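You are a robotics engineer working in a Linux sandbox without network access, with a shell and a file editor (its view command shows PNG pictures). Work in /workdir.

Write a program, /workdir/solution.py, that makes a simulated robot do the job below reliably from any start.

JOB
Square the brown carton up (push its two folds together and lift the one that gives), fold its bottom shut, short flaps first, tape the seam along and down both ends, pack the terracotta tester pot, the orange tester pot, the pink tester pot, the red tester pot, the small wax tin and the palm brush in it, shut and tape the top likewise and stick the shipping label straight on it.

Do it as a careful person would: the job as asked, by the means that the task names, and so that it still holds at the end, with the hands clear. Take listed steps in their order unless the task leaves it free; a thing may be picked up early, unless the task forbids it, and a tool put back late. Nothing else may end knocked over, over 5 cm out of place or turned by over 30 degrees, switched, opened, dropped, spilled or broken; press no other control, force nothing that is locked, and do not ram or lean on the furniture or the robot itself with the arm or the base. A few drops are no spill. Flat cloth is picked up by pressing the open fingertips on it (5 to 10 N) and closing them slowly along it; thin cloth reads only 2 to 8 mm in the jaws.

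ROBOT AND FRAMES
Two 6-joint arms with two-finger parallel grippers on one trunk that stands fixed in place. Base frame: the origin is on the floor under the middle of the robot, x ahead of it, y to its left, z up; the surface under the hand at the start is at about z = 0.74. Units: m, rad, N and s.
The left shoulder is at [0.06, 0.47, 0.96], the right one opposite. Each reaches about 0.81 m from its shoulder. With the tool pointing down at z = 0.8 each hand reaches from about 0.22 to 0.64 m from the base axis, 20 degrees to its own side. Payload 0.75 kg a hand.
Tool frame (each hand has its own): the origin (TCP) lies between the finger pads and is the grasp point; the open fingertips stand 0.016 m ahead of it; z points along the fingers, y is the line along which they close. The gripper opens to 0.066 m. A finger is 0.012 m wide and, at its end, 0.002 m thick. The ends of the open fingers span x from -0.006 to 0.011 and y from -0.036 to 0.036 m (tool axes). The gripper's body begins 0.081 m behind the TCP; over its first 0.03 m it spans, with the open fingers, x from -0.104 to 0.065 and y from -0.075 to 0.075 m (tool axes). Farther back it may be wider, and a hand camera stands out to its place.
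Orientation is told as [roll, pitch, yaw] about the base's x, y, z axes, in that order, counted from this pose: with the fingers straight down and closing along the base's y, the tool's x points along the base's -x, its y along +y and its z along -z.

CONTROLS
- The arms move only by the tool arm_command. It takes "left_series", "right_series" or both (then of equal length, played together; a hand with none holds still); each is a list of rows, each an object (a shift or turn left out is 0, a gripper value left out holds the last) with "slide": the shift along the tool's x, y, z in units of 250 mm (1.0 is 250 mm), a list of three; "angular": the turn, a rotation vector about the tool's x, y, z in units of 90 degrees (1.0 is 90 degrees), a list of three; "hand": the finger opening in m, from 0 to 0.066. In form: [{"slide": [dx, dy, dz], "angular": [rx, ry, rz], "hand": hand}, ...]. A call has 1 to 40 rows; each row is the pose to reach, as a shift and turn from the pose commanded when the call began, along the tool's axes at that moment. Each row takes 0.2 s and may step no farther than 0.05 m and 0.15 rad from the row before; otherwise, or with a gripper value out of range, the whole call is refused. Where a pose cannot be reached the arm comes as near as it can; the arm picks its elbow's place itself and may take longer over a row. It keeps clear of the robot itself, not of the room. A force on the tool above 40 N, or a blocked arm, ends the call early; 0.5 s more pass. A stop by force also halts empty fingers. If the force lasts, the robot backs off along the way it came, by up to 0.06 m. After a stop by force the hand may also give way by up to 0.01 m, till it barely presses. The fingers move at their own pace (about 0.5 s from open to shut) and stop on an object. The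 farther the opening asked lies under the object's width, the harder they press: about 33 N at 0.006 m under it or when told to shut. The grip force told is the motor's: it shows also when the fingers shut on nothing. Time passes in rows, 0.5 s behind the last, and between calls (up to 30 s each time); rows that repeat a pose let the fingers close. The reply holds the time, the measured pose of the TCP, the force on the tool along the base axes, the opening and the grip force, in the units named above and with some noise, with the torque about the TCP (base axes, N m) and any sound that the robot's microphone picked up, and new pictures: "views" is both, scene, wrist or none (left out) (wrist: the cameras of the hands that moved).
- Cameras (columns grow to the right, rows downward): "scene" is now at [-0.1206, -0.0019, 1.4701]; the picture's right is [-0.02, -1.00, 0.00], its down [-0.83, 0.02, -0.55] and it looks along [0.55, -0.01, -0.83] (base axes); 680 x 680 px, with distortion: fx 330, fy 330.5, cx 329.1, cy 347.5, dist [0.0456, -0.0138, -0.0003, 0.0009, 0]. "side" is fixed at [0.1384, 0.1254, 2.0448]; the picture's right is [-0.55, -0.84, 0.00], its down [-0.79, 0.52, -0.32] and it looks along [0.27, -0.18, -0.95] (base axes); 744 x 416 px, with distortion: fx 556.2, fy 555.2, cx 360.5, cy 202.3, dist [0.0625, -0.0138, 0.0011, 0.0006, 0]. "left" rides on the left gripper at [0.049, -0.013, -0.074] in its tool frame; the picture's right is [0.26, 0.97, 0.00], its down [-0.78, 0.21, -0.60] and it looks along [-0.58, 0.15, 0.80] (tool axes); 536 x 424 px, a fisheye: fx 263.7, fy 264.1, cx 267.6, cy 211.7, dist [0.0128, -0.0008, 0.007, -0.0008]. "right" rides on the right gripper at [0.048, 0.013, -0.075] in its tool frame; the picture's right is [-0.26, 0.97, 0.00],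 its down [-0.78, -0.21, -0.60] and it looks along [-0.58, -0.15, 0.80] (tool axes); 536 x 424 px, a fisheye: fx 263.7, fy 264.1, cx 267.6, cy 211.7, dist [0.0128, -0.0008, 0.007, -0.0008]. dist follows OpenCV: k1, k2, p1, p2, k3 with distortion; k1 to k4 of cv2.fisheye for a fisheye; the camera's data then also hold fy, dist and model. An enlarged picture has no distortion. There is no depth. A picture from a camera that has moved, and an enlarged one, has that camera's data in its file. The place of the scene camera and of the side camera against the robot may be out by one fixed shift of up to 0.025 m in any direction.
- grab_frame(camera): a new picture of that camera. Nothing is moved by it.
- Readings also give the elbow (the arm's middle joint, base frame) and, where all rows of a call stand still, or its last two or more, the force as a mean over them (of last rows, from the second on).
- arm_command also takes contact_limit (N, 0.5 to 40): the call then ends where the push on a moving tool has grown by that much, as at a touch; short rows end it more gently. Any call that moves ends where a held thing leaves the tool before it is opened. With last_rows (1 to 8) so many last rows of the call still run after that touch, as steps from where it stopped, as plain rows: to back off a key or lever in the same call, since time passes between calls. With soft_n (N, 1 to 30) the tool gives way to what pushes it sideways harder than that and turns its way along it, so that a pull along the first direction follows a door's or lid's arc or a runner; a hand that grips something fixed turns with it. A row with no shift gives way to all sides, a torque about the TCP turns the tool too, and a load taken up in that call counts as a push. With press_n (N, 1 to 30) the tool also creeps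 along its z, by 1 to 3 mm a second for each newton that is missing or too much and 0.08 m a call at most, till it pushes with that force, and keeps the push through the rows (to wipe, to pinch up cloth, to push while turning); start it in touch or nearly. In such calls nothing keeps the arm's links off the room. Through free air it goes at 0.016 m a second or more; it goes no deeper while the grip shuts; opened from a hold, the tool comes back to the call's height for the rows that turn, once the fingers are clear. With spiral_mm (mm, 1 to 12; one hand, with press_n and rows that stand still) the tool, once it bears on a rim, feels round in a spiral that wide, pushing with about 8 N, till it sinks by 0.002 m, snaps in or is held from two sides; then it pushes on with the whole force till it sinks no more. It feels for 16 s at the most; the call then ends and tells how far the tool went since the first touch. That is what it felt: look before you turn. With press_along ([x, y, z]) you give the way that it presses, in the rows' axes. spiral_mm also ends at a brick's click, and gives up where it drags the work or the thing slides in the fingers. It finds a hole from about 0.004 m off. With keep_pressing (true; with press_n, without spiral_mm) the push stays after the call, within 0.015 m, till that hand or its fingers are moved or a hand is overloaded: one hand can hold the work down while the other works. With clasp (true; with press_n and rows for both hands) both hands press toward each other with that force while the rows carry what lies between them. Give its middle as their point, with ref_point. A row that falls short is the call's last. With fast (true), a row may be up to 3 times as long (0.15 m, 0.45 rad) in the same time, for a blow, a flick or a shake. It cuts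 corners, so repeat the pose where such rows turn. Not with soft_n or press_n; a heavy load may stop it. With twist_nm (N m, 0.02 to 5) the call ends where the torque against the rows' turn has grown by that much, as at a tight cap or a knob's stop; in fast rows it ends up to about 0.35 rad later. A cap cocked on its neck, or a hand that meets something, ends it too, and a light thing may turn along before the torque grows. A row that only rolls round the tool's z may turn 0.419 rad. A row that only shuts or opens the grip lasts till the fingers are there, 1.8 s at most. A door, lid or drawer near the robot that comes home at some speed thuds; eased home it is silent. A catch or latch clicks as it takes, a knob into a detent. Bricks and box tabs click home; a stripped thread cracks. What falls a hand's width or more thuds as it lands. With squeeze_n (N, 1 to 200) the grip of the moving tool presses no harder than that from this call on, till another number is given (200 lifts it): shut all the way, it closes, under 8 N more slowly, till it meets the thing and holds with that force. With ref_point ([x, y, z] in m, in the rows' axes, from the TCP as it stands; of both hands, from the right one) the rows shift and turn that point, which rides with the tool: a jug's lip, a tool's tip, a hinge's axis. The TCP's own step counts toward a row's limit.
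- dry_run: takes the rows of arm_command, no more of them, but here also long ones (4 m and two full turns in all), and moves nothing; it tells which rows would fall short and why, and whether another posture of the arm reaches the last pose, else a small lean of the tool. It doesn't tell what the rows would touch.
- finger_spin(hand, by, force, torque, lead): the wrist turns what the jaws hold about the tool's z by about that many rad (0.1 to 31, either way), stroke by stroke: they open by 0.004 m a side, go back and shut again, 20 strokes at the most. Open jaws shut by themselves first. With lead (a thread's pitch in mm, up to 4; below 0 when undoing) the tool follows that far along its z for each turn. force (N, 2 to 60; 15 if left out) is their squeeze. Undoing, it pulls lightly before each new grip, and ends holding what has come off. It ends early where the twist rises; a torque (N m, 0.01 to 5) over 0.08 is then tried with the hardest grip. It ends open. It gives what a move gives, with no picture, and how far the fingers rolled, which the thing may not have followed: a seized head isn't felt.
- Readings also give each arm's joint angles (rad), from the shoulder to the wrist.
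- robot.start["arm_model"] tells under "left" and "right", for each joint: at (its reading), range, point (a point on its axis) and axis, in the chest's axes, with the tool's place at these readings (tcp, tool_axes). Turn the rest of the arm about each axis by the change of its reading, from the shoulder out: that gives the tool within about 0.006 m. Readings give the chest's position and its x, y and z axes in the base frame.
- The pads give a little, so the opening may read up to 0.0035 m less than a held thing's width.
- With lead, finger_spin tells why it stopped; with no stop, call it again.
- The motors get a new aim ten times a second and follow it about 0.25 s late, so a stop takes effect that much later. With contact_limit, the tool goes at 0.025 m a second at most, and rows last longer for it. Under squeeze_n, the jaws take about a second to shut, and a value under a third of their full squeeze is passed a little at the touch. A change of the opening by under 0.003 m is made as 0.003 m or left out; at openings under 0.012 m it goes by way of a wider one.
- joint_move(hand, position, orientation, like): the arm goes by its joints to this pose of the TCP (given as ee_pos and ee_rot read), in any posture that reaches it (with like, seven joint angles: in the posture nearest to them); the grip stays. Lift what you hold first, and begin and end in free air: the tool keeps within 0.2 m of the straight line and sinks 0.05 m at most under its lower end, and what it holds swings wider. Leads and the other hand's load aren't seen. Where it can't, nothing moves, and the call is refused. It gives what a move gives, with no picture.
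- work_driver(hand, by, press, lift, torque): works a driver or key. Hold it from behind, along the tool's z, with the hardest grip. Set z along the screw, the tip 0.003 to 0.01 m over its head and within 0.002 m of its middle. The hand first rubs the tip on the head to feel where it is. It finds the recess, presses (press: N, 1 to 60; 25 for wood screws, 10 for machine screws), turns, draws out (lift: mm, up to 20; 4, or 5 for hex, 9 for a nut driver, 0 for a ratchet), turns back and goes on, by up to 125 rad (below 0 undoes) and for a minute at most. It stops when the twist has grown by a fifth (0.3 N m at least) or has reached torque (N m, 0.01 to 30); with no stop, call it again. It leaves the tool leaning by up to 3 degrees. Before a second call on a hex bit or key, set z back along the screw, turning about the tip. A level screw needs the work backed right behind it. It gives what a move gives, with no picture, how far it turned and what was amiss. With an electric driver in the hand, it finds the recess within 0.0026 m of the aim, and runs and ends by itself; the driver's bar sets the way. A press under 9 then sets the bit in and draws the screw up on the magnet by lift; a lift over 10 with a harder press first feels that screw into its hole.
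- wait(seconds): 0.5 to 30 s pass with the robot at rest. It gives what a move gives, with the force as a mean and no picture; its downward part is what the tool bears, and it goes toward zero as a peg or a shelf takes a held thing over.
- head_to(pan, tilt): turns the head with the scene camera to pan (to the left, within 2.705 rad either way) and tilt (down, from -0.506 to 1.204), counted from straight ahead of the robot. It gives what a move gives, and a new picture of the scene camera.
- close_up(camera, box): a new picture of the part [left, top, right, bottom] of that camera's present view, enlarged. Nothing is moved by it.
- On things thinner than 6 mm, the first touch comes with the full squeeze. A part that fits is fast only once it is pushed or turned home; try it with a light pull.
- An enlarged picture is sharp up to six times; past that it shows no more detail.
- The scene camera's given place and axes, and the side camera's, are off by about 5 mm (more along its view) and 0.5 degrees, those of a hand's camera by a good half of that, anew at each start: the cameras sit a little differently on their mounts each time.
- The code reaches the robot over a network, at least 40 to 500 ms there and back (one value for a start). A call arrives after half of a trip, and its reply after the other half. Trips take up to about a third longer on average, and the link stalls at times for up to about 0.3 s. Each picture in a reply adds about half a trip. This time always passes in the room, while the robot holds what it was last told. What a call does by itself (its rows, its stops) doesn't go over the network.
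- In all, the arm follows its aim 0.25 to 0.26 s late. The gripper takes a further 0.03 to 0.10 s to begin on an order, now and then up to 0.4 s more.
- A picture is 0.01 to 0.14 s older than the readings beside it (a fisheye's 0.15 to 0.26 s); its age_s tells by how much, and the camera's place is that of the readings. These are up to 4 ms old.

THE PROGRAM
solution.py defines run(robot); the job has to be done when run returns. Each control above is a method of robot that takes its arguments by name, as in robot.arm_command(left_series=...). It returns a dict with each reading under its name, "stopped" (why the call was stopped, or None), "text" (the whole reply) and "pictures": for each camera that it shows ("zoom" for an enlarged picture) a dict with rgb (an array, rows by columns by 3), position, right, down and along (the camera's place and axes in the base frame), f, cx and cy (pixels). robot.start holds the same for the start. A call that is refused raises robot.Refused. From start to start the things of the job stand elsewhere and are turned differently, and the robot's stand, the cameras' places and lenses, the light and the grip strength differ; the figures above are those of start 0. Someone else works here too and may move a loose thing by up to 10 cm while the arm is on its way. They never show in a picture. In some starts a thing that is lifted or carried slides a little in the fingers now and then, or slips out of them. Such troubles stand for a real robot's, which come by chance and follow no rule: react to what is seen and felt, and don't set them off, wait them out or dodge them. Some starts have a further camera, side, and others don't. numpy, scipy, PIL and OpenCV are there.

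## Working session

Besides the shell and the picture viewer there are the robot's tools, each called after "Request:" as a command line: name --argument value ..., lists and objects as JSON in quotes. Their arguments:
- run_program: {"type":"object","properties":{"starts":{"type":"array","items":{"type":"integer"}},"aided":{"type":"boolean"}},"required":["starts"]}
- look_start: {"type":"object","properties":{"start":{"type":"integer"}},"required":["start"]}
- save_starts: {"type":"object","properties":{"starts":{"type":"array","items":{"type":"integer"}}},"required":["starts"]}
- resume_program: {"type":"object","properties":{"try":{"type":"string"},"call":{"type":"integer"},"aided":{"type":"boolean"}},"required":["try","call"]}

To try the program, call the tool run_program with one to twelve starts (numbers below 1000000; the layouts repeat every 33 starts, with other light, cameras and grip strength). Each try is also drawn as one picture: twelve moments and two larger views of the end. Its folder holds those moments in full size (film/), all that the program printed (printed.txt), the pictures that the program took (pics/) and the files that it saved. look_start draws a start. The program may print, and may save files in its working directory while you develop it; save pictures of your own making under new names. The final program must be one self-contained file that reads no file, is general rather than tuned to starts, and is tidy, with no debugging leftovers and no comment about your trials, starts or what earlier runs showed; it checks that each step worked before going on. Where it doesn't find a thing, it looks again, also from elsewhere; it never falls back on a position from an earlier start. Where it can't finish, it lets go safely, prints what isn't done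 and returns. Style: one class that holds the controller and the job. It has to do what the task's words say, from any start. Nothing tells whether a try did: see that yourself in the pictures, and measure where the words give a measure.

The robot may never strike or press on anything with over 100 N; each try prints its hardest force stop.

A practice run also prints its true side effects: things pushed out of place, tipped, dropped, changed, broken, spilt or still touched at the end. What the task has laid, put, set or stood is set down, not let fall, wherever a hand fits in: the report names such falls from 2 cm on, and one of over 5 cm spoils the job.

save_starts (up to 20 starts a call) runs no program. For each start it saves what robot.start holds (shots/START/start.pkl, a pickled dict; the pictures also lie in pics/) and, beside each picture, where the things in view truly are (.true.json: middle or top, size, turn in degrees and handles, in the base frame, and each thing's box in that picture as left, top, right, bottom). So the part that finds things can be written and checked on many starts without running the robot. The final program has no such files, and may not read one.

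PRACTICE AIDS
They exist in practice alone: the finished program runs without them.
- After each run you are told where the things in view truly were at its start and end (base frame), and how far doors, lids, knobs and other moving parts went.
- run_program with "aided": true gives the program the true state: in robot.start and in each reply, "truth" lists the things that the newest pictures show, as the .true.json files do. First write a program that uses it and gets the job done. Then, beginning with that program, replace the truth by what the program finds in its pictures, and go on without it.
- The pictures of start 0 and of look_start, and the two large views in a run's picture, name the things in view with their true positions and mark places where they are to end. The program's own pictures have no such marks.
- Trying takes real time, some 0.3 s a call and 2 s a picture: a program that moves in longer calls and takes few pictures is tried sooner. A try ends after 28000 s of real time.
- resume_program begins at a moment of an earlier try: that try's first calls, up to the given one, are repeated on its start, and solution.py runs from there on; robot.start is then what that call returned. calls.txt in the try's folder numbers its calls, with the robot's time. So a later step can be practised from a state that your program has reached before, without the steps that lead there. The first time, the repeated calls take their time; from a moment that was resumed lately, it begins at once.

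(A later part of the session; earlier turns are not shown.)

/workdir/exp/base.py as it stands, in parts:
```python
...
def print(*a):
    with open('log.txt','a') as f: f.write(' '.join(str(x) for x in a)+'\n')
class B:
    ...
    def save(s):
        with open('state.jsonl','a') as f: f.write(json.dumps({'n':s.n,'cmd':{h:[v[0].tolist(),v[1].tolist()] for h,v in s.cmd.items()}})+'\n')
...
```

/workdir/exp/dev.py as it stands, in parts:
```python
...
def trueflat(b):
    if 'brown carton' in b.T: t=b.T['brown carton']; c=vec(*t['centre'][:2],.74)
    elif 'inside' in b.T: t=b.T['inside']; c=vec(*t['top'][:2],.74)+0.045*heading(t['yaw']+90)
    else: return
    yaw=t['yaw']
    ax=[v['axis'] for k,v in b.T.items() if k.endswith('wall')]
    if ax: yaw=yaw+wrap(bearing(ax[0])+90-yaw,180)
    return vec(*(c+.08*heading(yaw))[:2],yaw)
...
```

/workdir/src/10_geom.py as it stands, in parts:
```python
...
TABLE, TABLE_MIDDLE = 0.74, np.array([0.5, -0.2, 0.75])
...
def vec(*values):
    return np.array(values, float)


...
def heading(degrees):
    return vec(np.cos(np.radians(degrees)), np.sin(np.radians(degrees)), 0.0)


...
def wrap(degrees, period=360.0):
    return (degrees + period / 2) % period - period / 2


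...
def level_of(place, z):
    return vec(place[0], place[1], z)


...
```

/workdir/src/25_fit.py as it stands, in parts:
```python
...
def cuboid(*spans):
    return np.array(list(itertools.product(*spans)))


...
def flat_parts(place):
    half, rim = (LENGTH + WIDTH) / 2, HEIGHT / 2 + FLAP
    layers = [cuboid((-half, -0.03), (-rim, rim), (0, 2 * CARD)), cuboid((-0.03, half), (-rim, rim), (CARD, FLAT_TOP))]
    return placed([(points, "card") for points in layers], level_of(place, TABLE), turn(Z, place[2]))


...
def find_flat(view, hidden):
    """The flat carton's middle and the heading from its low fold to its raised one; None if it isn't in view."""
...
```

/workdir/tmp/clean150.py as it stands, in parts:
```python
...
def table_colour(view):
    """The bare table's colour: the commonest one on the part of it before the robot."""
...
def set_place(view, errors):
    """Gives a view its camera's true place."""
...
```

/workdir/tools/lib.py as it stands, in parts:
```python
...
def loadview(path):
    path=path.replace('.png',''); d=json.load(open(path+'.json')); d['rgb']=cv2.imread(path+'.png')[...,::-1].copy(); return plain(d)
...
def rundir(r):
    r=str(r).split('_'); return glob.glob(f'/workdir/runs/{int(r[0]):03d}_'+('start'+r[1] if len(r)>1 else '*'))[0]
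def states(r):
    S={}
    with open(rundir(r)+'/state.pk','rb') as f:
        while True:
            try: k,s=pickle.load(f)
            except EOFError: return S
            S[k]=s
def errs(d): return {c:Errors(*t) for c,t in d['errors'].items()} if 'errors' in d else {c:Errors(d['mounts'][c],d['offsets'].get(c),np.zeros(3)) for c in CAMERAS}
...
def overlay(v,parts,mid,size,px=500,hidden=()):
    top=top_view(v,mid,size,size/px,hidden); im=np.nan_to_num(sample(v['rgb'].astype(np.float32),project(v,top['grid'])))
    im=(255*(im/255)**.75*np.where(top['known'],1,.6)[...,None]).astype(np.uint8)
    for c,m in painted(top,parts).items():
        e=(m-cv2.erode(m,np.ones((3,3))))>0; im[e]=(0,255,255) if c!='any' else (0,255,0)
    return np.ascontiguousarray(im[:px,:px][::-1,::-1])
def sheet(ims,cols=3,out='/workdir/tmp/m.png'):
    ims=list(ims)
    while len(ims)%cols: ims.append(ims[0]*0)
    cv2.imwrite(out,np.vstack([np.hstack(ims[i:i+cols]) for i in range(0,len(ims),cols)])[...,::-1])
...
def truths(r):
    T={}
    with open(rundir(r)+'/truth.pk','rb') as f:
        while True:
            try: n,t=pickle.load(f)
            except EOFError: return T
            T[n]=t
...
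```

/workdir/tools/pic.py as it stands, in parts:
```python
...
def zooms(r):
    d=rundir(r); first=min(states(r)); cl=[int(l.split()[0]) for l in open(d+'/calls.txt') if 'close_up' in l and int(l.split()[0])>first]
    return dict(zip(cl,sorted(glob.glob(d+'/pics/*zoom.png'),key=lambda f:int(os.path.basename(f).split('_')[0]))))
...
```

```bash
cd /workdir; sed -n '/Trouble\|!!/,$p' runs/157_start31/log.txt | cut -c1-170 | grep -v "seeks" | head -90;  sed -n '/target/,$p' runs/157_start24/log.txt | cut -c1-170 | head -30
```

```text
#176 !! pick: the orange pot is not where it was
#176 t=309 real=309 > let_go left
#180 t=313 real=312 > let_go right
  #185 flat [  0.431  -0.337 -90.111] err 1 -2 -0.1
  #197 things red[394,41]e[4,-3] pal[608,-264]e[-1,-3] pin[610,-349]e[0,-4] wax[611,-424]e[-1,-4] ter[614,-524]e[-1,-4] ora[612,-350]e[200,-285]
#199 t=337 real=344 > pick right palm brush 0.035
  #204 confirm [ 1 -2] q 0.75 err [ 0 -6]
  #219 lowered to -4 at [ 610 -610]
target [  0.353  -0.227 -80.   ]
  #224 flat [  0.431  -0.338 -89.978] err 1 -3 0.0
#224 t=377 real=387 > drag_flat [-0.032  0.045  0.   ]
  #231 flat [  0.399  -0.293 -70.577] err 2 -1 0.1
#231 t=393 real=403 > drag_flat [-0.032  0.045  0.   ]
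  #238 flat [  0.369  -0.248 -59.192] err 2 -1 -0.6
#238 t=409 real=420 > turn_flat -16.0
#239 t=414 r tip=[ 0.571 -0.289  0.84 ] d=[-1  2  0] dR=[0 0 0] F=[-9 -4  1] o=0.0 g=20
#241 t=417 r tip=[ 0.571 -0.288  0.747] d=[0 3 2] dR=[0 0 0] F=[2 2 2] o=0.0 g=21
#242 t=418 r tip=[ 0.571 -0.295  0.743] d=[ 1 -3 -2] dR=[0 0 0] F=[1 1 2] o=0.0 g=20
#243 t=423 r tip=[ 0.525 -0.358  0.796] d=[-1 -2 -4] dR=[0 0 0] F=[ 0  0 -5] o=0.0 g=21
  #246 flat [  0.363  -0.228 -86.835] err 1 -1 -0.8
#246 t=427 real=436 > turn_flat 6.835
#247 t=434 r tip=[ 0.507 -0.079  0.839] d=[-2  1 -1] dR=[0 0 0] F=[-8 -6  1] o=0.0 g=21
#249 t=436 r tip=[ 0.506 -0.081  0.743] d=[ 0 -1 -2] dR=[0 0 0] F=[-6 -6  3] o=0.0 g=21
#250 t=438 r tip=[ 0.507 -0.079  0.744] d=[ 0  1 -1] dR=[0 0 0] F=[-3 -4 -1] o=0.0 g=22
#251 t=441 r tip=[ 0.488 -0.072  0.8  ] d=[-1  0  0] dR=[0 0 0] F=[-1 -2 -5] o=0.0 g=21
  #254 flat [  0.362  -0.23  -83.353] err 3 -1 -0.8
#254 t=449 real=455 > drag_flat [-0.009  0.003  0.   ]
  #261 flat [  0.355  -0.224 -81.839] err 5 0 -1.7
end #261 t=464 real=470
target [  0.416  -0.177 -73.   ]
  #121 flat [  0.43   -0.232 -89.392] err 0 3 0.6
#121 t=212 real=211 > drag_flat [-0.014  0.053  0.   ]
  #128 flat [  0.417  -0.176 -91.917] err -1 3 0.4
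#128 t=230 real=228 > turn_flat 16.0
#129 t=234 r tip=[ 0.26  -0.311  0.84 ] d=[0 0 0] dR=[0 0 0] F=[1 0 3] o=0.0 g=26
#131 t=236 r tip=[ 0.261 -0.311  0.746] d=[0 0 1] dR=[0 0 0] F=[0 1 3] o=0.0 g=26
#132 t=237 r tip=[ 0.261 -0.312  0.744] d=[ 0 -1 -1] dR=[0 0 0] F=[0 0 2] o=0.0 g=26
#133 t=242 r tip=[ 0.331 -0.345  0.798] d=[ 0  1 -2] dR=[0 0 0] F=[ 0 -1 -5] o=0.0 g=26
  #136 flat [  0.416  -0.161 -66.721] err -1 3 0.3
#136 t=245 real=242 > turn_flat -6.279
#137 t=252 r tip=[ 0.611 -0.228  0.84 ] d=[-1  1  0] dR=[0 0 0] F=[-9 -4  2] o=0.0 g=25
#139 t=254 r tip=[ 0.608 -0.228  0.744] d=[-2  1 -1] dR=[0 0 0] F=[-7 -4  4] o=0.0 g=26
#140 t=255 r tip=[ 0.611 -0.231  0.745] d=[ 1 -1  0] dR=[0 0 0] F=[-8 -4  3] o=0.0 g=26
#141 t=259 r tip=[ 0.591 -0.255  0.8  ] d=[ 1 -1  0] dR=[0 0 0] F=[-1  2 -4] o=0.0 g=26
  #144 flat [  0.411  -0.152 -78.344] err 0 3 0.7
#144 t=265 real=257 > turn_flat 5.344
#145 t=268 r tip=[ 0.289 -0.32   0.841] d=[-1  0  1] dR=[0 0 0] F=[2 0 3] o=0.0 g=25
#147 t=271 r tip=[ 0.291 -0.319  0.745] d=[-1  0  0] dR=[0 0 0] F=[1 2 3] o=0.0 g=25
#148 t=272 r tip=[ 0.29  -0.321  0.744] d=[-2 -1 -1] dR=[0 0 0] F=[-3 -1  2] o=0.0 g=25
#149 t=275 r tip=[ 0.318 -0.327  0.799] d=[ 0  0 -1] dR=[0 0 0] F=[ 1  0 -6] o=0.0 g=25
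  #152 flat [  0.411  -0.144 -69.182] err -1 3 0.4
#152 t=279 real=271 > drag_flat [ 0.005 -0.033  0.   ]
  #159 flat [  0.422  -0.179 -59.974] err 0 3 0.1
#159 t=297 real=288 > turn_flat -13.026
#160 t=303 r tip=[ 0.624 -0.222  0.84 ] d=[-1  1  0] dR=[0 0 0] F=[-8 -4  2] o=0.0 g=26
#162 t=306 r tip=[ 0.621 -0.224  0.744] d=[-1  1 -1] dR=[0 0 0] F=[-6 -3  4] o=0.0 g=25
#163 t=307 r tip=[ 0.622 -0.223  0.745] d=[0 2 0] dR=[0 0 0] F=[-9 -3  3] o=0.0 g=25
#164 t=311 r tip=[ 0.588 -0.279  0.8  ] d=[ 2 -2  0] dR=[0 0 0] F=[ 0  0 -5] o=0.0 g=25
  #167 flat [  0.42   -0.159 -84.87 ] err -1 3 0.6
```

```bash
cd /workdir; sed -n '1,/let_go right/p' runs/157_start31/log.txt | cut -c1-170 | tail -22; grep -A1 "#185" runs/157_start31/log.txt | cut -c1-200; sed -n '/def seek/,/def find_box/p' src/40_look.py; ls runs/157_start31/pics | grep -v json | sed -n '30,70p' | tr '\n' ' '
```

```text
  #56 gun [ 0.427 -0.691  9.296] 0 err -1 -3 -0.7
  #59 label [ 0.592 -0.029 -0.946] err 2 -4 -0.9
  #60 flat [  0.432  -0.336 -89.982] err 2 -1 0.0
  seeks  90 90 89 88 86 81
  #68 things ter[476,-60]e[3,-3] red[394,41]e[4,-3] ora[304,-34]e[3,-2] pin[377,-102]e[2,-2] wax[282,-97]e[3,-1] pal[600,-186]e[0,-4]
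#70 t=125 real=128 > pick right palm brush 0.035
  #75 confirm [ 2 -2] q 0.79 err [ 2 -6]
  #89 lowered to -1 at [ 610 -270]
#95 t=177 real=165 > pick right pink pot 0.035
  #100 confirm [ 1 -1] q 0.88 err [ 4 -4]
  #114 lowered to 1 at [ 610 -350]
#120 t=216 real=209 > pick right wax tin 0.035
  #125 confirm [ 2 -1] q 0.81 err [ 5 -2]
  #139 lowered to -1 at [ 610 -430]
#145 t=257 real=253 > pick right terracotta pot 0.035
  #150 confirm [ 1 -1] q 0.87 err [ 4 -5]
  #165 lowered to -3 at [ 610 -530]
#171 t=298 real=300 > pick right orange pot 0.035
  confirm q 0.00
#176 !! pick: the orange pot is not where it was
#176 t=309 real=309 > let_go left
#180 t=313 real=312 > let_go right
  #185 flat [  0.431  -0.337 -90.111] err 1 -2 -0.1
  seeks  88 90 86 -86 84 78 70
    def seek(self, tops, model, others, size, least=0.45, on_table=True):
        """Looks closely at the likeliest places of a model on the table till it fits at one, which is struck off. Gives the fit and its view."""
        def likeliest(top):
            return search(top, model, [np.r_[top["grid"].mean(axis=(0, 1))[:2], other] for other in others], on_table)

        def without(top, place):
            free = sum(painted(top, model(place)).values()) == 0
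            return dict(top, seen={colour: seen * free for colour, seen in top["seen"].items()})

        view, left = tops[0]["view"], tops
        for _ in range(4):
            score, guess = max(map(likeliest, left), key=lambda entry: entry[0])
            if score + 0.1 < least:
                break
            middle = level_of(guess, tops[0]["grid"][0, 0, 2])
            source = (view, self.box) if view["camera"] in HANDS else (self.look_close(middle, max(1.2 * size, 0.3)), self.hiding())
            close = top_view(source[0], middle, size, size / 300, source[1])
            found, quality = fit([close], model, guess, (0.01, 0.01, 1.8 / size)[:len(guess)])
            if quality > least:
                tops[:] = [without(top, found) for top in tops]
                return found, close
            left = [without(top, guess) for top in left]
        return None, None

    def spot_gun(self, tops, rest):
        """The place of the tape gun if it shows resting in a way, with its handle seen, and how well that fits."""
        def model(place):
            return gun_parts(*gun_pose(place, rest), tops[0]["view"]["p"])

        place, top = self.seek(list(tops), model, range(-180, 180, 10), 0.42, on_table=False)
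        return (agreement(top, model(place)), place) if top and agreement(top, model(place)[:1]) > 0.4 else (0, None)

    def find_gun(self):
        """Finds the tape gun; gives the way that it rests, which may be on its edge after a slip."""
        for tops in self.searches(GUN_LEVEL, "right"):
            found = {rest: self.spot_gun(tops, rest) for rest in [ON_PLATE] + ON_EDGE * self.gun_away}
            rest = max(found, key=lambda rest: found[rest][0])
            if found[rest][0]:
                self.gun = found[rest][1]
                return rest
        raise RuntimeError("the tape gun is not to be seen")

    def find_label(self):
        for tops in self.searches(LABEL_LEVEL, "left"):
            found = self.seek(tops, feeder_parts, range(-80, 91, 10), 0.26, 0.55)[0]
            if found is not None:
                self.label = found
                return
        raise RuntimeError("the label is not to be seen")

    def spot_thing(self, tops, name, missing):
        """Notes a thing like the named one that shows in top views, standing or lying, and strikes it off the missing ones."""
        def model(place):
            return thing_parts(name, place, tops[0]["view"]["p"])

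        may_lie = self.upset and THINGS[name].height > THINGS[name].width
        place, top = self.seek(tops, model, [()] + list(range(0, 360, 30)) * may_lie, 0.14)
        if place is not None:
            if name in PAINTS:
                paint = np.median(top["tones"][painted(top, model(place))["paint"] * top["seen"]["paint"] > 0], axis=0)
                name = min(set(missing) & set(PAINTS), key=lambda name: np.linalg.norm(paint[1:] - PAINTS[name]))
            missing.remove(name)
            self.things[name] = place

    def find_things(self):
        """Finds the things that are still to be packed; one that the box hides is taken to be where it was last seen."""
        missing = [name for name in THINGS if name not in self.packed]
        for tops in self.searches(TABLE + 0.04, *HANDS):
            for name in list(missing):
                self.spot_thing(tops, name, missing)
            if set(missing) <= set(self.things):
                return
        name = next(name for name in missing if name not in self.things)
        if name != self.slipped:
            self.upset = True
            raise RuntimeError(f"the {name} is not to be seen")
        print(f"The {name} slipped into the box.")
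        self.packed.append(name)

    def confirm(self, hand, name, model, guess, level, size):
        """Fits a model anew to the picture of a hand that is over it."""
        top = top_view(self.look(hand), level_of(guess, level), size, size / 330)
        place, quality = fit([top], model, guess, (0.01, 0.01, 1.6 / size)[:len(guess)], (12, 8, 6, 4, 3, 2))
        if quality < 0.35 or np.linalg.norm((place - guess)[:2]) > 0.015:
            raise RuntimeError(f"the {name} is not where it was")
        return place

    def fit_box(self, shape, size):
        """Fits the box in a shape near where it was, or searches a picture that is over 0.5 m wide for it first."""
        height = WIDTH / 2 + CARD if shape.lying else HEIGHT / 2 + (FLAP if shape.lower == 0 else 0.001)

        def pose(x):
            return level_of(x, TABLE + height * cos(x[3] * shape.lying)), turn(Z, x[2]) @ turn(X, 90 * shape.lying)

        def model(x):
            return placed(carton_parts(x[3], x[4:], [shape.lower] * 4), *pose(x))

        middle = level_of(self.rim, TABLE + 1.4 * height)
        hidden, guess = self.arms() + gun_parts(*gun_pose(self.gun)), np.r_[middle[:2], bearing(self.axis), 0, shape.upper * 2]
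        view = self.look_close(middle, size)
        if size > 0.5:
            turns = [guess + yaw * np.eye(8)[2] for yaw in range(-48, 49, 6)]
            guess = search(card_view(view, middle, size, 0.004, hidden), model, turns)[1]
        top = card_view(view, level_of(guess, middle[2]), 0.5, 0.0012, hidden)
        x, quality = fit([top], model, guess, [0.02, 0.02, 10, 15 if shape.lying else 3] + [1 if angle == 90 else 8 for angle in shape.upper * 2],
                         (16, 12, 8, 8, 6, 4, 4, 3, 2, 2))
        rim = level_of(x, TABLE + height + (not shape.lying) * HEIGHT / 2)
        quality -= max(abs(x[6] - shape.upper[0]) - 25, 0) / 100
        return Found(shape, quality, shape_doubt(top, shape, *pose(x)), rim, heading(x[2]), x[3], model(x))

    def find_box(self, *shapes):
079_zoom.png 080_zoom.png 082_zoom.png 083_zoom.png 084_zoom.png 085_zoom.png 086_zoom.png 087_zoom.png 093_right.png 115_zoom.png 116_zoom.png 122_right.png 143_zoom.png 144_zoom.png 150_right.png 171_zoom.png 172_zoom.png 177_right.png 199_zoom.png 200_zoom.png 206_right.png 216_zoom.png 217_zoom.png 218_zoom.png 219_zoom.png 220_zoom.png 221_zoom.png 222_zoom.png 223_zoom.png 226_right.png 229_zoom.png 230_zoom.png 236_right.png 257_zoom.png 265_zoom.png 273_zoom.png 282_zoom.png 291_zoom.png 298_zoom.png 
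```

```bash
cd /workdir; python3 - <<'E'
from PIL import Image, ImageDraw
names=['200_zoom','206_right','216_zoom','217_zoom','218_zoom','219_zoom','220_zoom','221_zoom','222_zoom','223_zoom','226_right','229_zoom']
W=320
out=Image.new('RGB',(W*4,W*3))
for i,n in enumerate(names):
    im=Image.open(f'runs/157_start31/pics/{n}.png').convert('RGB'); im=im.resize((W,int(W*im.height/im.width)))
    ImageDraw.Draw(im).text((4,4),n,fill=(0,255,0)); out.paste(im,(W*(i%4),W*(i//4)))
out.save('tmp/m.png')
E
./py - <<'E'
from tools.pic import *
T=truths('157_31')
for n in sorted(T):
    t=T[n].get('orange tester pot')
    if t and 160<n<200: print(n,t['centre'],t.get('tilt'),t.get('yaw'))
E
sed -n '/def searches/,/def find_flat/p' src/40_look.py
```

```text
170 [0.412, -0.065, 0.762] 88 102.0
171 [0.412, -0.065, 0.762] 88 102.0
176 [0.412, -0.065, 0.762] 88 102.0
185 [0.412, -0.065, 0.762] 88 102.0
186 [0.412, -0.065, 0.762] 88 102.0
187 [0.412, -0.065, 0.762] 88 102.0
188 [0.412, -0.065, 0.762] 88 102.0
189 [0.412, -0.065, 0.762] 88 102.0
190 [0.412, -0.065, 0.762] 88 102.0
191 [0.412, -0.065, 0.762] 88 102.0
192 [0.412, -0.065, 0.762] 88 102.0
195 [0.412, -0.065, 0.762] 88 102.0
198 [0.412, -0.065, 0.762] 88 102.0
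199 [0.412, -0.065, 0.762] 88 102.0
    def searches(self, z, *hands):
        """Top views of the table: first the scene camera's, then one by one those from the hands' cameras."""
        yield self.table_views(z)
        for hand, place in LOOKOUTS:
            if hand in hands:
                middle = level_of(place, z)
                self.swing({hand: [looking(middle, bearing(middle - SHOULDER[hand]), 25, 0.33)]}, OPEN, over=self.hurdles())
                view = self.look(hand)
                self.park(hand, over=self.hurdles())
                yield [top_view(view, middle, 0.5, 0.002, self.box)]

    def seek(self, tops, model, others, size, least=0.45, on_table=True):
        """Looks closely at the likeliest places of a model on the table till it fits at one, which is struck off. Gives the fit and its view."""
        def likeliest(top):
            return search(top, model, [np.r_[top["grid"].mean(axis=(0, 1))[:2], other] for other in others], on_table)

        def without(top, place):
            free = sum(painted(top, model(place)).values()) == 0
            return dict(top, seen={colour: seen * free for colour, seen in top["seen"].items()})

        view, left = tops[0]["view"], tops
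        for _ in range(4):
            score, guess = max(map(likeliest, left), key=lambda entry: entry[0])
            if score + 0.1 < least:
                break
            middle = level_of(guess, tops[0]["grid"][0, 0, 2])
            source = (view, self.box) if view["camera"] in HANDS else (self.look_close(middle, max(1.2 * size, 0.3)), self.hiding())
            close = top_view(source[0], middle, size, size / 300, source[1])
            found, quality = fit([close], model, guess, (0.01, 0.01, 1.8 / size)[:len(guess)])
            if quality > least:
                tops[:] = [without(top, found) for top in tops]
                return found, close
            left = [without(top, guess) for top in left]
        return None, None

    def spot_gun(self, tops, rest):
        """The place of the tape gun if it shows resting in a way, with its handle seen, and how well that fits."""
        def model(place):
            return gun_parts(*gun_pose(place, rest), tops[0]["view"]["p"])

        place, top = self.seek(list(tops), model, range(-180, 180, 10), 0.42, on_table=False)
        return (agreement(top, model(place)), place) if top and agreement(top, model(place)[:1]) > 0.4 else (0, None)

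    def find_gun(self):
        """Finds the tape gun; gives the way that it rests, which may be on its edge after a slip."""
        for tops in self.searches(GUN_LEVEL, "right"):
            found = {rest: self.spot_gun(tops, rest) for rest in [ON_PLATE] + ON_EDGE * self.gun_away}
            rest = max(found, key=lambda rest: found[rest][0])
            if found[rest][0]:
                self.gun = found[rest][1]
                return rest
        raise RuntimeError("the tape gun is not to be seen")

    def find_label(self):
        for tops in self.searches(LABEL_LEVEL, "left"):
            found = self.seek(tops, feeder_parts, range(-80, 91, 10), 0.26, 0.55)[0]
            if found is not None:
                self.label = found
                return
        raise RuntimeError("the label is not to be seen")

    def spot_thing(self, tops, name, missing):
        """Notes a thing like the named one that shows in top views, standing or lying, and strikes it off the missing ones."""
        def model(place):
            return thing_parts(name, place, tops[0]["view"]["p"])

        may_lie = self.upset and THINGS[name].height > THINGS[name].width
        place, top = self.seek(tops, model, [()] + list(range(0, 360, 30)) * may_lie, 0.14)
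        if place is not None:
            if name in PAINTS:
                paint = np.median(top["tones"][painted(top, model(place))["paint"] * top["seen"]["paint"] > 0], axis=0)
                name = min(set(missing) & set(PAINTS), key=lambda name: np.linalg.norm(paint[1:] - PAINTS[name]))
            missing.remove(name)
            self.things[name] = place

    def find_things(self):
        """Finds the things that are still to be packed; one that the box hides is taken to be where it was last seen."""
        missing = [name for name in THINGS if name not in self.packed]
        for tops in self.searches(TABLE + 0.04, *HANDS):
            for name in list(missing):
                self.spot_thing(tops, name, missing)
            if set(missing) <= set(self.things):
                return
        name = next(name for name in missing if name not in self.things)
        if name != self.slipped:
            self.upset = True
            raise RuntimeError(f"the {name} is not to be seen")
        print(f"The {name} slipped into the box.")
        self.packed.append(name)

    def confirm(self, hand, name, model, guess, level, size):
        """Fits a model anew to the picture of a hand that is over it."""
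        top = top_view(self.look(hand), level_of(guess, level), size, size / 330)
        place, quality = fit([top], model, guess, (0.01, 0.01, 1.6 / size)[:len(guess)], (12, 8, 6, 4, 3, 2))
        if quality < 0.35 or np.linalg.norm((place - guess)[:2]) > 0.015:
            raise RuntimeError(f"the {name} is not where it was")
        return place

    def fit_box(self, shape, size):
        """Fits the box in a shape near where it was, or searches a picture that is over 0.5 m wide for it first."""
        height = WIDTH / 2 + CARD if shape.lying else HEIGHT / 2 + (FLAP if shape.lower == 0 else 0.001)

        def pose(x):
            return level_of(x, TABLE + height * cos(x[3] * shape.lying)), turn(Z, x[2]) @ turn(X, 90 * shape.lying)

        def model(x):
            return placed(carton_parts(x[3], x[4:], [shape.lower] * 4), *pose(x))

        middle = level_of(self.rim, TABLE + 1.4 * height)
        hidden, guess = self.arms() + gun_parts(*gun_pose(self.gun)), np.r_[middle[:2], bearing(self.axis), 0, shape.upper * 2]
        view = self.look_close(middle, size)
        if size > 0.5:
            turns = [guess + yaw * np.eye(8)[2] for yaw in range(-48, 49, 6)]
            guess = search(card_view(view, middle, size, 0.004, hidden), model, turns)[1]
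        top = card_view(view, level_of(guess, middle[2]), 0.5, 0.0012, hidden)
        x, quality = fit([top], model, guess, [0.02, 0.02, 10, 15 if shape.lying else 3] + [1 if angle == 90 else 8 for angle in shape.upper * 2],
                         (16, 12, 8, 8, 6, 4, 4, 3, 2, 2))
        rim = level_of(x, TABLE + height + (not shape.lying) * HEIGHT / 2)
        quality -= max(abs(x[6] - shape.upper[0]) - 25, 0) / 100
        return Found(shape, quality, shape_doubt(top, shape, *pose(x)), rim, heading(x[2]), x[3], model(x))

    def find_box(self, *shapes):
        """Finds the box; gives the first shape where that fits well in the expected place, else the one that fits best."""
        found = self.fit_box(shapes[0], 0.5)
        if found.quality < 0.8 or np.linalg.norm((found.rim - self.rim)[:2]) > 0.025 or found.axis @ self.axis < cos(10):
            found = max([found] + [self.fit_box(shape, 0.8) for shape in shapes],
                        key=lambda entry: entry.quality - 2 * entry.doubt * (len(shapes) > 1) - (entry.quality < 0.7))
        if found.quality < 0.7:
            raise RuntimeError("the carton isn't as it should be")
        self.rim, self.axis, self.skew, self.box = found.rim, found.axis, found.skew, found.parts
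        return found.shape
```

View /workdir/tmp/m.png

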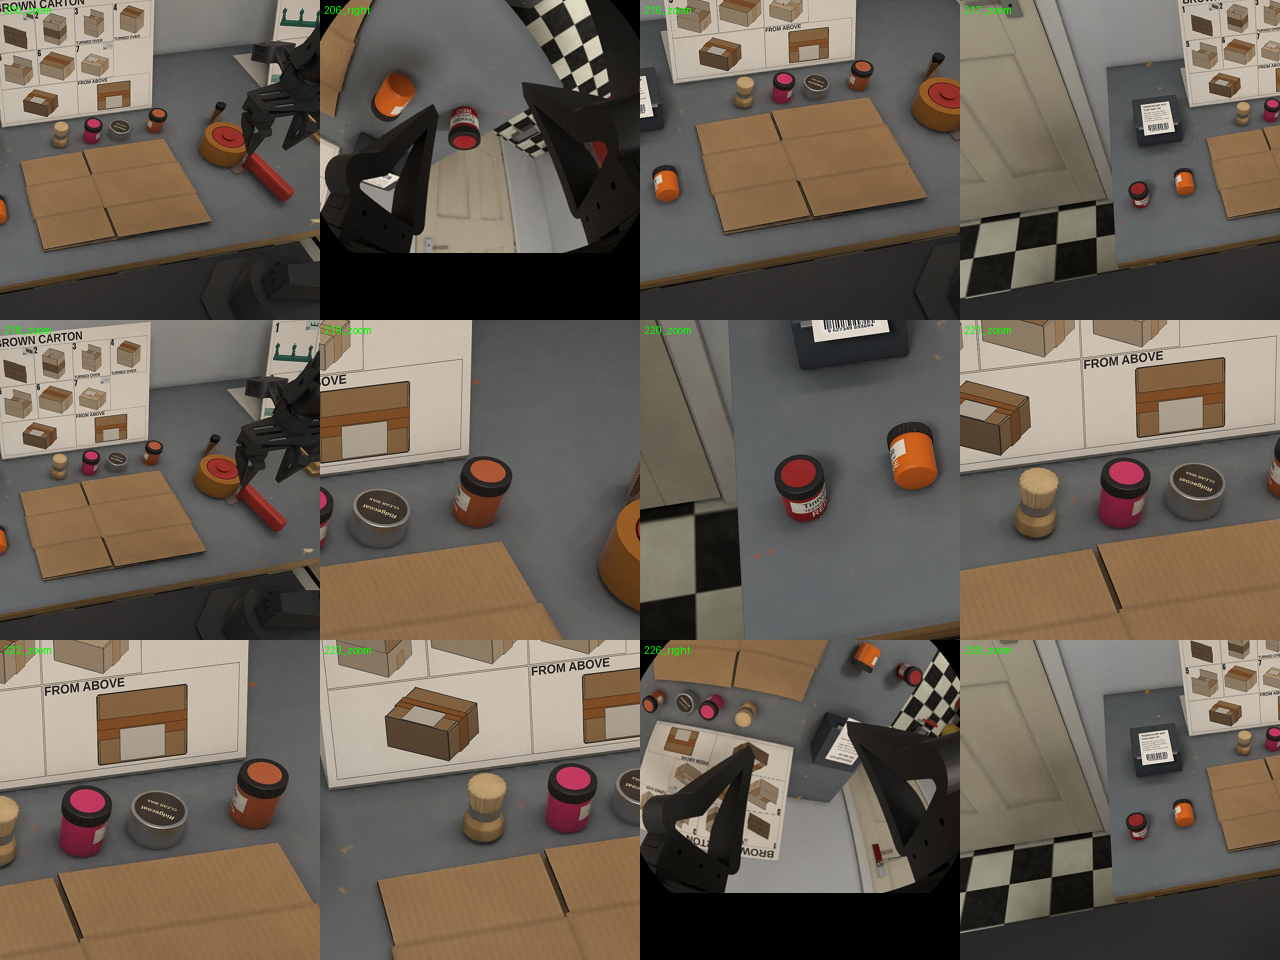

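```bash
cd /workdir; ./py - <<'E'
from tools.pic import *
T=truths('157_31')
last=None
for n in sorted(T):
    t=T[n].get('orange tester pot')
    if t:
        s=(t['centre'],t.get('tilt'),t.get('yaw'))
        if s!=last or 85<n<172: print(n,*s)
        last=s
S=states('157_31')
for n in range(119,171):
    d=pickle.loads(S[n]); p,R=d['aim']['right']; print(n,np.round(p,3),np.round(R[:,2],2),end=' | ') 
E
sed -n '119,171p' runs/157_start31/calls.txt | awk '{printf "%s %s %s; ",$1,$2,$4}'; sed -n '/def approach/,/def make_up/p;/def park/,/def grip/p' src/30_ctrl.py | head -90
```

```text
7 [0.301, -0.032, 0.766] 0 -87.0
94 [0.301, -0.032, 0.766] 0 -87.0
95 [0.301, -0.032, 0.766] 0 -87.0
100 [0.301, -0.032, 0.766] 0 -87.0
119 [0.301, -0.032, 0.766] 0 -87.0
120 [0.301, -0.032, 0.766] 0 -87.0
125 [0.363, -0.105, 0.766] 0 -93.0
144 [0.412, -0.065, 0.762] 88 102.0
145 [0.412, -0.065, 0.762] 88 102.0
150 [0.412, -0.065, 0.762] 88 102.0
170 [0.412, -0.065, 0.762] 88 102.0
171 [0.412, -0.065, 0.762] 88 102.0
231 [0.412, -0.063, 0.762] 88 100.0
238 [0.405, 0.004, 0.762] 88 -57.0
119 [ 0.28 -0.52  1.  ] [ 0. -0. -1.] | 120 [ 0.28 -0.52  1.  ] [ 0. -0. -1.] | 121 [ 0.282 -0.095  0.859] [ 0.03  0.26 -0.97] | 122 [ 0.282 -0.095  0.859] [ 0.03  0.26 -0.97] | 123 [ 0.282 -0.095  0.829] [ 0.03  0.26 -0.97] | 124 [ 0.282 -0.095  0.829] [ 0.03  0.26 -0.97] | 125 [ 0.282 -0.095  0.829] [ 0.03  0.26 -0.97] | 126 [ 0.284 -0.096  0.804] [ 0.03  0.26 -0.97] | 127 [ 0.284 -0.096  0.804] [ 0.03  0.26 -0.97] | 128 [ 0.284 -0.096  0.769] [ 0.03  0.26 -0.97] | 129 [ 0.284 -0.096  0.769] [ 0.03  0.26 -0.97] | 130 [ 0.284 -0.096  0.789] [ 0.03  0.26 -0.97] | 131 [ 0.284 -0.096  0.804] [ 0.03  0.26 -0.97] | 132 [ 0.612 -0.429  0.804] [ 0.2   0.17 -0.97] | 133 [ 0.612 -0.429  0.804] [ 0.2   0.17 -0.97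] | 134 [ 0.612 -0.429  0.804] [ 0.2   0.17 -0.97] | 135 [ 0.612 -0.429  0.794] [ 0.2   0.17 -0.97] | 136 [ 0.612 -0.429  0.781] [ 0.2   0.17 -0.97] | 137 [ 0.612 -0.429  0.77 ] [ 0.2   0.17 -0.97] | 138 [ 0.612 -0.429  0.76 ] [ 0.2   0.17 -0.97] | 139 [ 0.612 -0.429  0.766] [ 0.2   0.17 -0.97] | 140 [ 0.612 -0.429  0.766] [ 0.2   0.17 -0.97] | 141 [ 0.612 -0.429  0.857] [ 0.2   0.17 -0.97] | 142 [ 0.28 -0.52  1.  ] [ 0. -0. -1.] | 143 [ 0.28 -0.52  1.  ] [ 0. -0. -1.] | 144 [ 0.28 -0.52  1.  ] [ 0. -0. -1.] | 145 [ 0.28 -0.52  1.  ] [ 0. -0. -1.] | 146 [ 0.478 -0.059  0.882] [ 0.2   0.16 -0.97] | 147 [ 0.478 -0.059  0.882] [ 0.2   0.16 -0.97] | 148 [ 0.478 -0.059  0.852] [ 0.2   0.16 -0.97] | 149 [ 0.478 -0.059  0.852] [ 0.2   0.16 -0.97] | 150 [ 0.478 -0.059  0.852] [ 0.2   0.16 -0.97] | 151 [ 0.479 -0.06   0.827] [ 0.2   0.16 -0.97] | 152 [ 0.479 -0.06   0.827] [ 0.2   0.16 -0.97] | 153 [ 0.479 -0.06   0.792] [ 0.2   0.16 -0.97] | 154 [ 0.479 -0.06   0.792] [ 0.2   0.16 -0.97] | 155 [ 0.479 -0.06   0.812] [ 0.2   0.16 -0.97] | 156 [ 0.479 -0.06   0.827] [ 0.2   0.16 -0.97] | 157 [ 0.612 -0.53   0.827] [ 0.26 -0.03 -0.97] | 158 [ 0.612 -0.53   0.827] [ 0.26 -0.03 -0.97] | 159 [ 0.612 -0.53   0.827] [ 0.26 -0.03 -0.97] | 160 [ 0.612 -0.53   0.817] [ 0.26 -0.03 -0.97] | 161 [ 0.612 -0.53   0.804] [ 0.26 -0.03 -0.97] | 162 [ 0.612 -0.53   0.793] [ 0.26 -0.03 -0.97] | 163 [ 0.612 -0.53   0.783] [ 0.26 -0.03 -0.97] | 164 [ 0.612 -0.53   0.776] [ 0.26 -0.03 -0.97] | 165 [ 0.612 -0.53   0.787] [ 0.26 -0.03 -0.97] | 166 [ 0.612 -0.53   0.787] [ 0.26 -0.03 -0.97] | 167 [ 0.612 -0.53   0.88 ] [ 0.26 -0.03 -0.97] | 168 [ 0.28 -0.52  1.  ] [ 0. -0. -1.] | 169 [ 0.28 -0.52  1.  ] [ 0. -0. -1.] | 170 [ 0.28 -0.52  1.  ] [ 0. -0. -1.] | 119 216.5 close_up; 120 216.9 close_up; 121 222.9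 arm_command; 122 223.9 joint_move; 123 224.8 arm_command; 124 226.0 arm_command; 125 226.2 grab_frame; 126 227.5 arm_command; 127 228.7 arm_command; 128 230.1 arm_command; 129 231.8 arm_command; 130 232.9 arm_command; 131 233.9 arm_command; 132 241.3 arm_command; 133 242.3 joint_move; 134 243.4 arm_command; 135 244.6 arm_command; 136 245.7 arm_command; 137 246.9 arm_command; 138 248.1 arm_command; 139 249.1 arm_command; 140 250.6 arm_command; 141 252.4 arm_command; 142 256.0 arm_command; 143 257.0 joint_move; 144 257.2 close_up; 145 257.6 close_up; 146 264.5 arm_command; 147 265.4 joint_move; 148 266.4 arm_command; 149 267.6 arm_command; 150 267.8 grab_frame; 151 269.1 arm_command; 152 270.3 arm_command; 153 271.6 arm_command; 154 273.4 arm_command; 155 274.5 arm_command; 156 275.5 arm_command; 157 281.9 arm_command; 158 282.8 joint_move; 159 284.0 arm_command; 160 285.1 arm_command; 161 286.3 arm_command; 162 287.4 arm_command; 163 288.6 arm_command; 164 289.6 arm_command; 165 290.5 arm_command; 166 292.0 arm_command; 167 293.8 arm_command; 168 297.2 arm_command; 169 298.2 joint_move; 170 298.4 close_up; 171 298.8 close_up;     def approach(self, paths, opening=None, over=(), **options):
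        """Swings to the paths' first waypoints and follows the others."""
        self.swing(paths, opening, over=over)
        self.follow({hand: path[1:] for hand, path in paths.items()}, **options)
```

```bash
cd /workdir; sed -n '/    def arms/,/    def searches/p' src/40_look.py; sed -n '/^def top_view/,/^def [a-z_]*(.*XXX/p' src/20_see.py | head -60; grep -n "upset" src/*.py; sed -n '/^def painted/,/^def fit/p' src/25_fit.py; sed -n '/^def block/,/^def /p;/^def cuboid/,/^def /p;/^def slab/,/^def /p' src/*.py; grep -n "^def " src/25_fit.py src/20_see.py
```

```text
    def arms(self):
        return [part for hand in HANDS for part in arm_parts(hand, self.joints(hand) + self.errors[hand].joints, self.opening(hand))]

    def hiding(self):
        """What hides parts of the table."""
        return self.arms() + self.box

    def find_flat(self):
        for size in (0.62, 1.3):
            view = self.look_close(level_of(self.flat, TABLE), size)
            place = find_flat(view, self.arms())
            if place is not None:
                self.flat = place
                return view
        raise RuntimeError("the flat carton is not to be seen")

    def check_flat(self):
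        before = self.flat
        self.find_flat()
        if np.abs((self.flat - before) * (1, 1, 0.003)).max() > 0.004:
            raise RuntimeError("the flat carton was moved")

    def table_views(self, z):
        """Top views, at a level, of the table's left and right parts."""
        return [top_view(self.look_close(middle, 0.8), middle, 0.7, 0.002, self.hiding()) for middle in (vec(0.5, 0.08, z), vec(0.5, -0.5, z))]

    def searches(self, z, *hands):
src/30_ctrl.py:18:        self.carried, self.slipped, self.upset = None, None, False
src/40_look.py:168:        may_lie = self.upset and THINGS[name].height > THINGS[name].width
src/40_look.py:187:            self.upset = True
src/70_job.py:6:        self.upset = True
def painted(top, parts):
    """For each colour of a model, the mask of where it shows in a top view."""
    colours = sorted({colour for _, colour in parts})
    labels = np.zeros(top["known"].shape, np.uint8)
    for points, colour in parts:
        below = np.c_[points[:, :2], np.minimum(points[:, 2], top["p"][2] - 0.01)]
        outline = cv2.convexHull(np.clip(16 * project(top, below), -3e5, 3e5).astype(np.int32))
        cv2.fillConvexPoly(labels, outline, colours.index(colour) + 1, shift=4)
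    return {colour: (labels == k + 1).astype(np.float32) for k, colour in enumerate(colours)}


def widened(top, mask):
    return cv2.dilate(mask, np.ones((2 * int(0.012 / top["step"]) + 1,) * 2))


def backdrop_of(view, flat, hidden):
    """A top view with a mask of where other things than the flat carton have its colour."""
    top = top_view(view, TABLE_MIDDLE, 1.2, 0.002, hidden)
    card = cv2.dilate(np.floor(top["seen"]["card"]), np.ones((3, 3)))
    return dict(top, mask=card * (1 - widened(top, painted(top, flat_parts(flat))["card"])))


def card_view(view, *more):
    """A top view in which the card's colour tells nothing where the backdrop has it too."""
    top, backdrop = top_view(view, *more), view["backdrop"]
    if backdrop:
        top["known"] &= ~(sample(backdrop["mask"], project(backdrop, top["grid"])) > 0)
        top["seen"]["card"][~top["known"]] = 0.5
    return top


def weighted(top, parts, known=1.0):
    """For each telling colour of a model, weights that set where it should show against a band round that."""
    masks = painted(top, parts)
    telling, weights = 1 - masks.pop("any", 0), {}
    area = max(sum(np.sum(mask * known) for mask in masks.values()), sum(mask.sum() for mask in masks.values()) / 3, 1)
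    for colour, mask in masks.items():
        inside, band = known * mask, known * (telling * widened(top, mask) - mask)
        weights[colour] = (inside - band * inside.sum() / (band.sum() + 1)) / area
    return weights


def agreement(top, parts):
    """How well the visible part of a model agrees with a top view: 1 at best, 0 where nothing stands out."""
    return sum(np.sum(top["seen"][colour] * weight) for colour, weight in weighted(top, parts, top["known"]).items())


def unevenness(top, points):
    """How much the lightness varies among those of the points that show: little on a wall, much in an opening."""
    light = sample(np.where(top["known"], top["tones"][..., 0], np.nan).astype(np.float32), project(top, points))
    return 1 - np.divide(*np.nanpercentile(light, (10, 90))) if np.isfinite(light).any() else 0.0


def shape_doubt(top, shape, middle, R):
    """What the shading of a long wall and of the upper end says against a shape of the box; its outline doesn't tell."""
    wall = level_grid(-0.09, 0.09, -0.04, 0.04, WIDTH / 2 * (1 if shape.lying else -1), 0.008)[..., [0, 2, 1]]
    end = level_grid(-0.09, 0.09, -0.065, 0.065, HEIGHT / 2 + FLAP * (shape.upper == UNFOLDED), 0.008)
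    wall, end = (unevenness(top, middle + points @ R.T) for points in (wall, end))
    return max(wall - 0.15, 0) + max({UNFOLDED: 0.35 - end, SHUT: end - 0.15}.get(shape.upper, 0), 0)


def search(top, model, guesses, on_table=False):
    """Shifts each guess (x and y first) to where it agrees best with a top view; gives the best score and its guess."""
    def spread(colour, weight):
        return cv2.filter2D(top["seen"][colour], -1, weight, anchor=anchor[::-1].tolist(), borderType=cv2.BORDER_REPLICATE)

    found = []
    for guess in guesses:
        anchor = np.round((guess[:2] - top["grid"][0, 0, :2]) / top["step"]).astype(int)
        score = sum(spread(*entry) for entry in weighted(top, model(guess)).items())
        if on_table:
            shape = sum(painted(top, model(guess)).values())
            band = widened(top, shape) - shape
            score *= np.minimum(spread("table", band / band.sum()) / 0.6, 1)
        found.append((score.max(), np.r_[top["grid"].reshape(-1, 3)[score.argmax(), :2], guess[2:]]))
    return max(found, key=lambda entry: entry[0])


def fit(tops, model, guess, spread, blurs=(8, 6, 4, 4, 3, 2, 2)):
def block(middle, top, radius=0.0, half=(0.0, 0.0), axis=X):
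    """Something that stands on the table: a rectangle that is widened by a radius."""
    return np.asarray(middle[:2], float), np.array([axis[:2], np.cross(Z, axis)[:2]]), np.array(half), radius, top


def outline(ground):
def cuboid(*spans):
    return np.array(list(itertools.product(*spans)))


def placed(parts, p, R):
src/25_fit.py:6:def cylinder(radius, low, high, middle=(0.0, 0.0)):
src/25_fit.py:10:def cuboid(*spans):
src/25_fit.py:14:def placed(parts, p, R):
src/25_fit.py:18:def flat_parts(place):
src/25_fit.py:24:def carton_parts(skew, upper, lower):
src/25_fit.py:40:def thing_parts(name, place, eye):
src/25_fit.py:50:def gun_parts(roller, G, eye=None):
src/25_fit.py:61:def label_parts(middle, yaw):
src/25_fit.py:65:def feeder_parts(place):
src/25_fit.py:70:def gun_pose(place, rest=ON_PLATE):
src/25_fit.py:76:def arm_parts(hand, q, opening):
src/25_fit.py:87:def top_view(view, middle, size, step, hidden=()):
src/25_fit.py:107:def painted(top, parts):
src/25_fit.py:118:def widened(top, mask):
src/25_fit.py:122:def backdrop_of(view, flat, hidden):
src/25_fit.py:129:def card_view(view, *more):
src/25_fit.py:138:def weighted(top, parts, known=1.0):
src/25_fit.py:149:def agreement(top, parts):
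src/25_fit.py:154:def unevenness(top, points):
src/25_fit.py:160:def shape_doubt(top, shape, middle, R):
src/25_fit.py:168:def search(top, model, guesses, on_table=False):
src/25_fit.py:185:def fit(tops, model, guess, spread, blurs=(8, 6, 4, 4, 3, 2, 2)):
src/25_fit.py:206:def find_flat(view, hidden):
src/20_see.py:6:def project(view, points):
src/20_see.py:22:def sample(image, uv):
src/20_see.py:31:def level_grid(x0, x1, y0, y1, z, step):
src/20_see.py:36:def smooth(view):
src/20_see.py:42:def edge_normals(view, points, along, outward):
src/20_see.py:51:def peaks(strength, steps):
src/20_see.py:59:def flat_outline():
src/20_see.py:73:def flat_edges(view, place, reach):
src/20_see.py:92:def table_colour(view):
src/20_see.py:102:def true_pose(hand, q, errors):
src/20_see.py:107:def corrected(hand, q, errors, p, R):
src/20_see.py:113:def set_place(view, errors):
src/20_see.py:122:def finger_edges(view, errors, reach):
src/20_see.py:140:def calibrate(views, place):
```

```bash
cd /workdir; sed -n 76,106p src/25_fit.py; cat > tmp/pl.py <<'E'
from tools.pic import *
# bias of the flat fit with and without the platform as a hidden part
import sys
PL=[(cuboid((-0.05,0.19),(-0.8,0.8),(0.74,0.85)),"any")]
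for r,ns in (('157_31',(224,231,238,246,254,261)),):
    S=states(r); T=truths(r); z=zooms(r)
    for n in ns:
        d=pickle.loads(S[n]); v=loadview(z[n]); v.update(camera='scene',q=None); set_place(v,errs(d)); v['table']=d['tables']['scene'] if 'scene' in d['tables'] else table_colour(v); v['backdrop']=None
        t={k:x for k,x in T[n].items()}; tf=trueflat(t)
        for hid in ([],PL):
            p=find_flat(v,hid); print(n,np.round(1000*(p-tf)[:2]),round(wrap(p[2]-tf[2]),1),end='   ')
        print()
d=pickle.loads(S[261])
v=loadview(rundir('155_31')+'/pics/472_zoom.png'); v.update(camera='scene',q=None); set_place(v,errs(d)); v['table']=d['tables']['scene']; v['backdrop']=None
tf=vec(*(vec(.329,-.152,0)+.08*heading(-81))[:2],-81)
for hid in ([],PL):
    p=find_flat(v,hid); print(p,np.round(1000*(p-tf)[:2]),round(wrap(p[2]-tf[2]),1))
sheet([overlay(v,flat_parts(p),level_of(p,TABLE+.01),.55,500,PL)],1)
E
./py tmp/pl.py
```

```text
def arm_parts(hand, q, opening):
    """The hand and the links of an arm, a little larger than they are."""
    p, R, joints, _ = arm_chain(hand, q)
    parts = [cuboid(*(np.array(part) + (-0.006, 0.006))) for part in HAND_PARTS + HAND_STRUTS]
    parts += [np.r_[cuboid((-0.005, 0.014), side * (opening / 2 + vec(-0.004, 0.008)), (0.021,)),
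                    cuboid((-0.033, 0.033), side * (opening / 2 + vec(-0.004, 0.032)), (-0.05, -0.085))] for side in (-1, 1)]
    ball = cuboid(*[(-0.042, 0.042)] * 3)
    links = [(np.r_[a + ball, b + ball], "any") for a, b in zip(joints[1:3], joints[2:4])]
    return placed([(points, "any") for points in parts], p, R) + links


def top_view(view, middle, size, step, hidden=()):
    """What a camera in the view's place would see straight down: where each colour shows, a half where that is unknown."""
    grid = level_grid(middle[0] - size / 2, middle[0] + size / 2, middle[1] - size / 2, middle[1] + size / 2, middle[2], step)
    corner = (view["p"] - grid[0, 0]) / step
    top = {"p": view["p"], "R": np.stack([Y, X, -Z], axis=1), "f": corner[2], "cx": corner[1], "cy": corner[0], "grid": grid, "step": step,
           "view": view}
    tone = (sample(smooth(view), project(view, grid)) + 1) / view["table"]
    known = top["known"] = np.isfinite(tone[..., 0]) & ((grid - view["p"]) @ view["R"][:, 2] > 0)
    for mask in painted(top, hidden).values():
        known &= mask == 0
    tone = np.nan_to_num(tone, nan=1.0)
    total = tone.sum(axis=-1)
    light, warm, green = total / 3, (tone[..., 0] - tone[..., 2]) / total, (1.5 * tone[..., 1]) / total - 0.5
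    bare = light[known & (np.abs(warm) < 0.05) & (light > 0.5) & (light < 1.5)]
    top["tones"] = np.stack([light / (np.percentile(bare, 70) if len(bare) > known.size / 20 else 1.0), warm, green], axis=-1)
    top["seen"] = {colour: np.where(known, cv2.inRange(top["tones"], *np.array(ranges, float).T) / 255, 0.5).astype(np.float32)
                   for colour, ranges in COLOURS.items()}
    return top


224 [ 1. -3.] 0.0   224 [ 1. -2.] -0.1   
231 [ 2. -1.] 0.3   231 [ 1. -1.] 0.3   
238 [ 2. -1.] -0.6   238 [ 1. -2.] -0.1   
246 [-3. -2.] -2.0   246 [ 0. -2.] -0.5   
254 [ 2. -1.] -0.8   254 [ 1. -1.] 0.0   
261 [ 3. -1.] -1.3   261 [ 1. -1.] 0.0   
[  0.347  -0.231 -84.552] [ 6. -0.] -3.6
[  0.343  -0.232 -81.926] [ 2. -1.] -0.9
```

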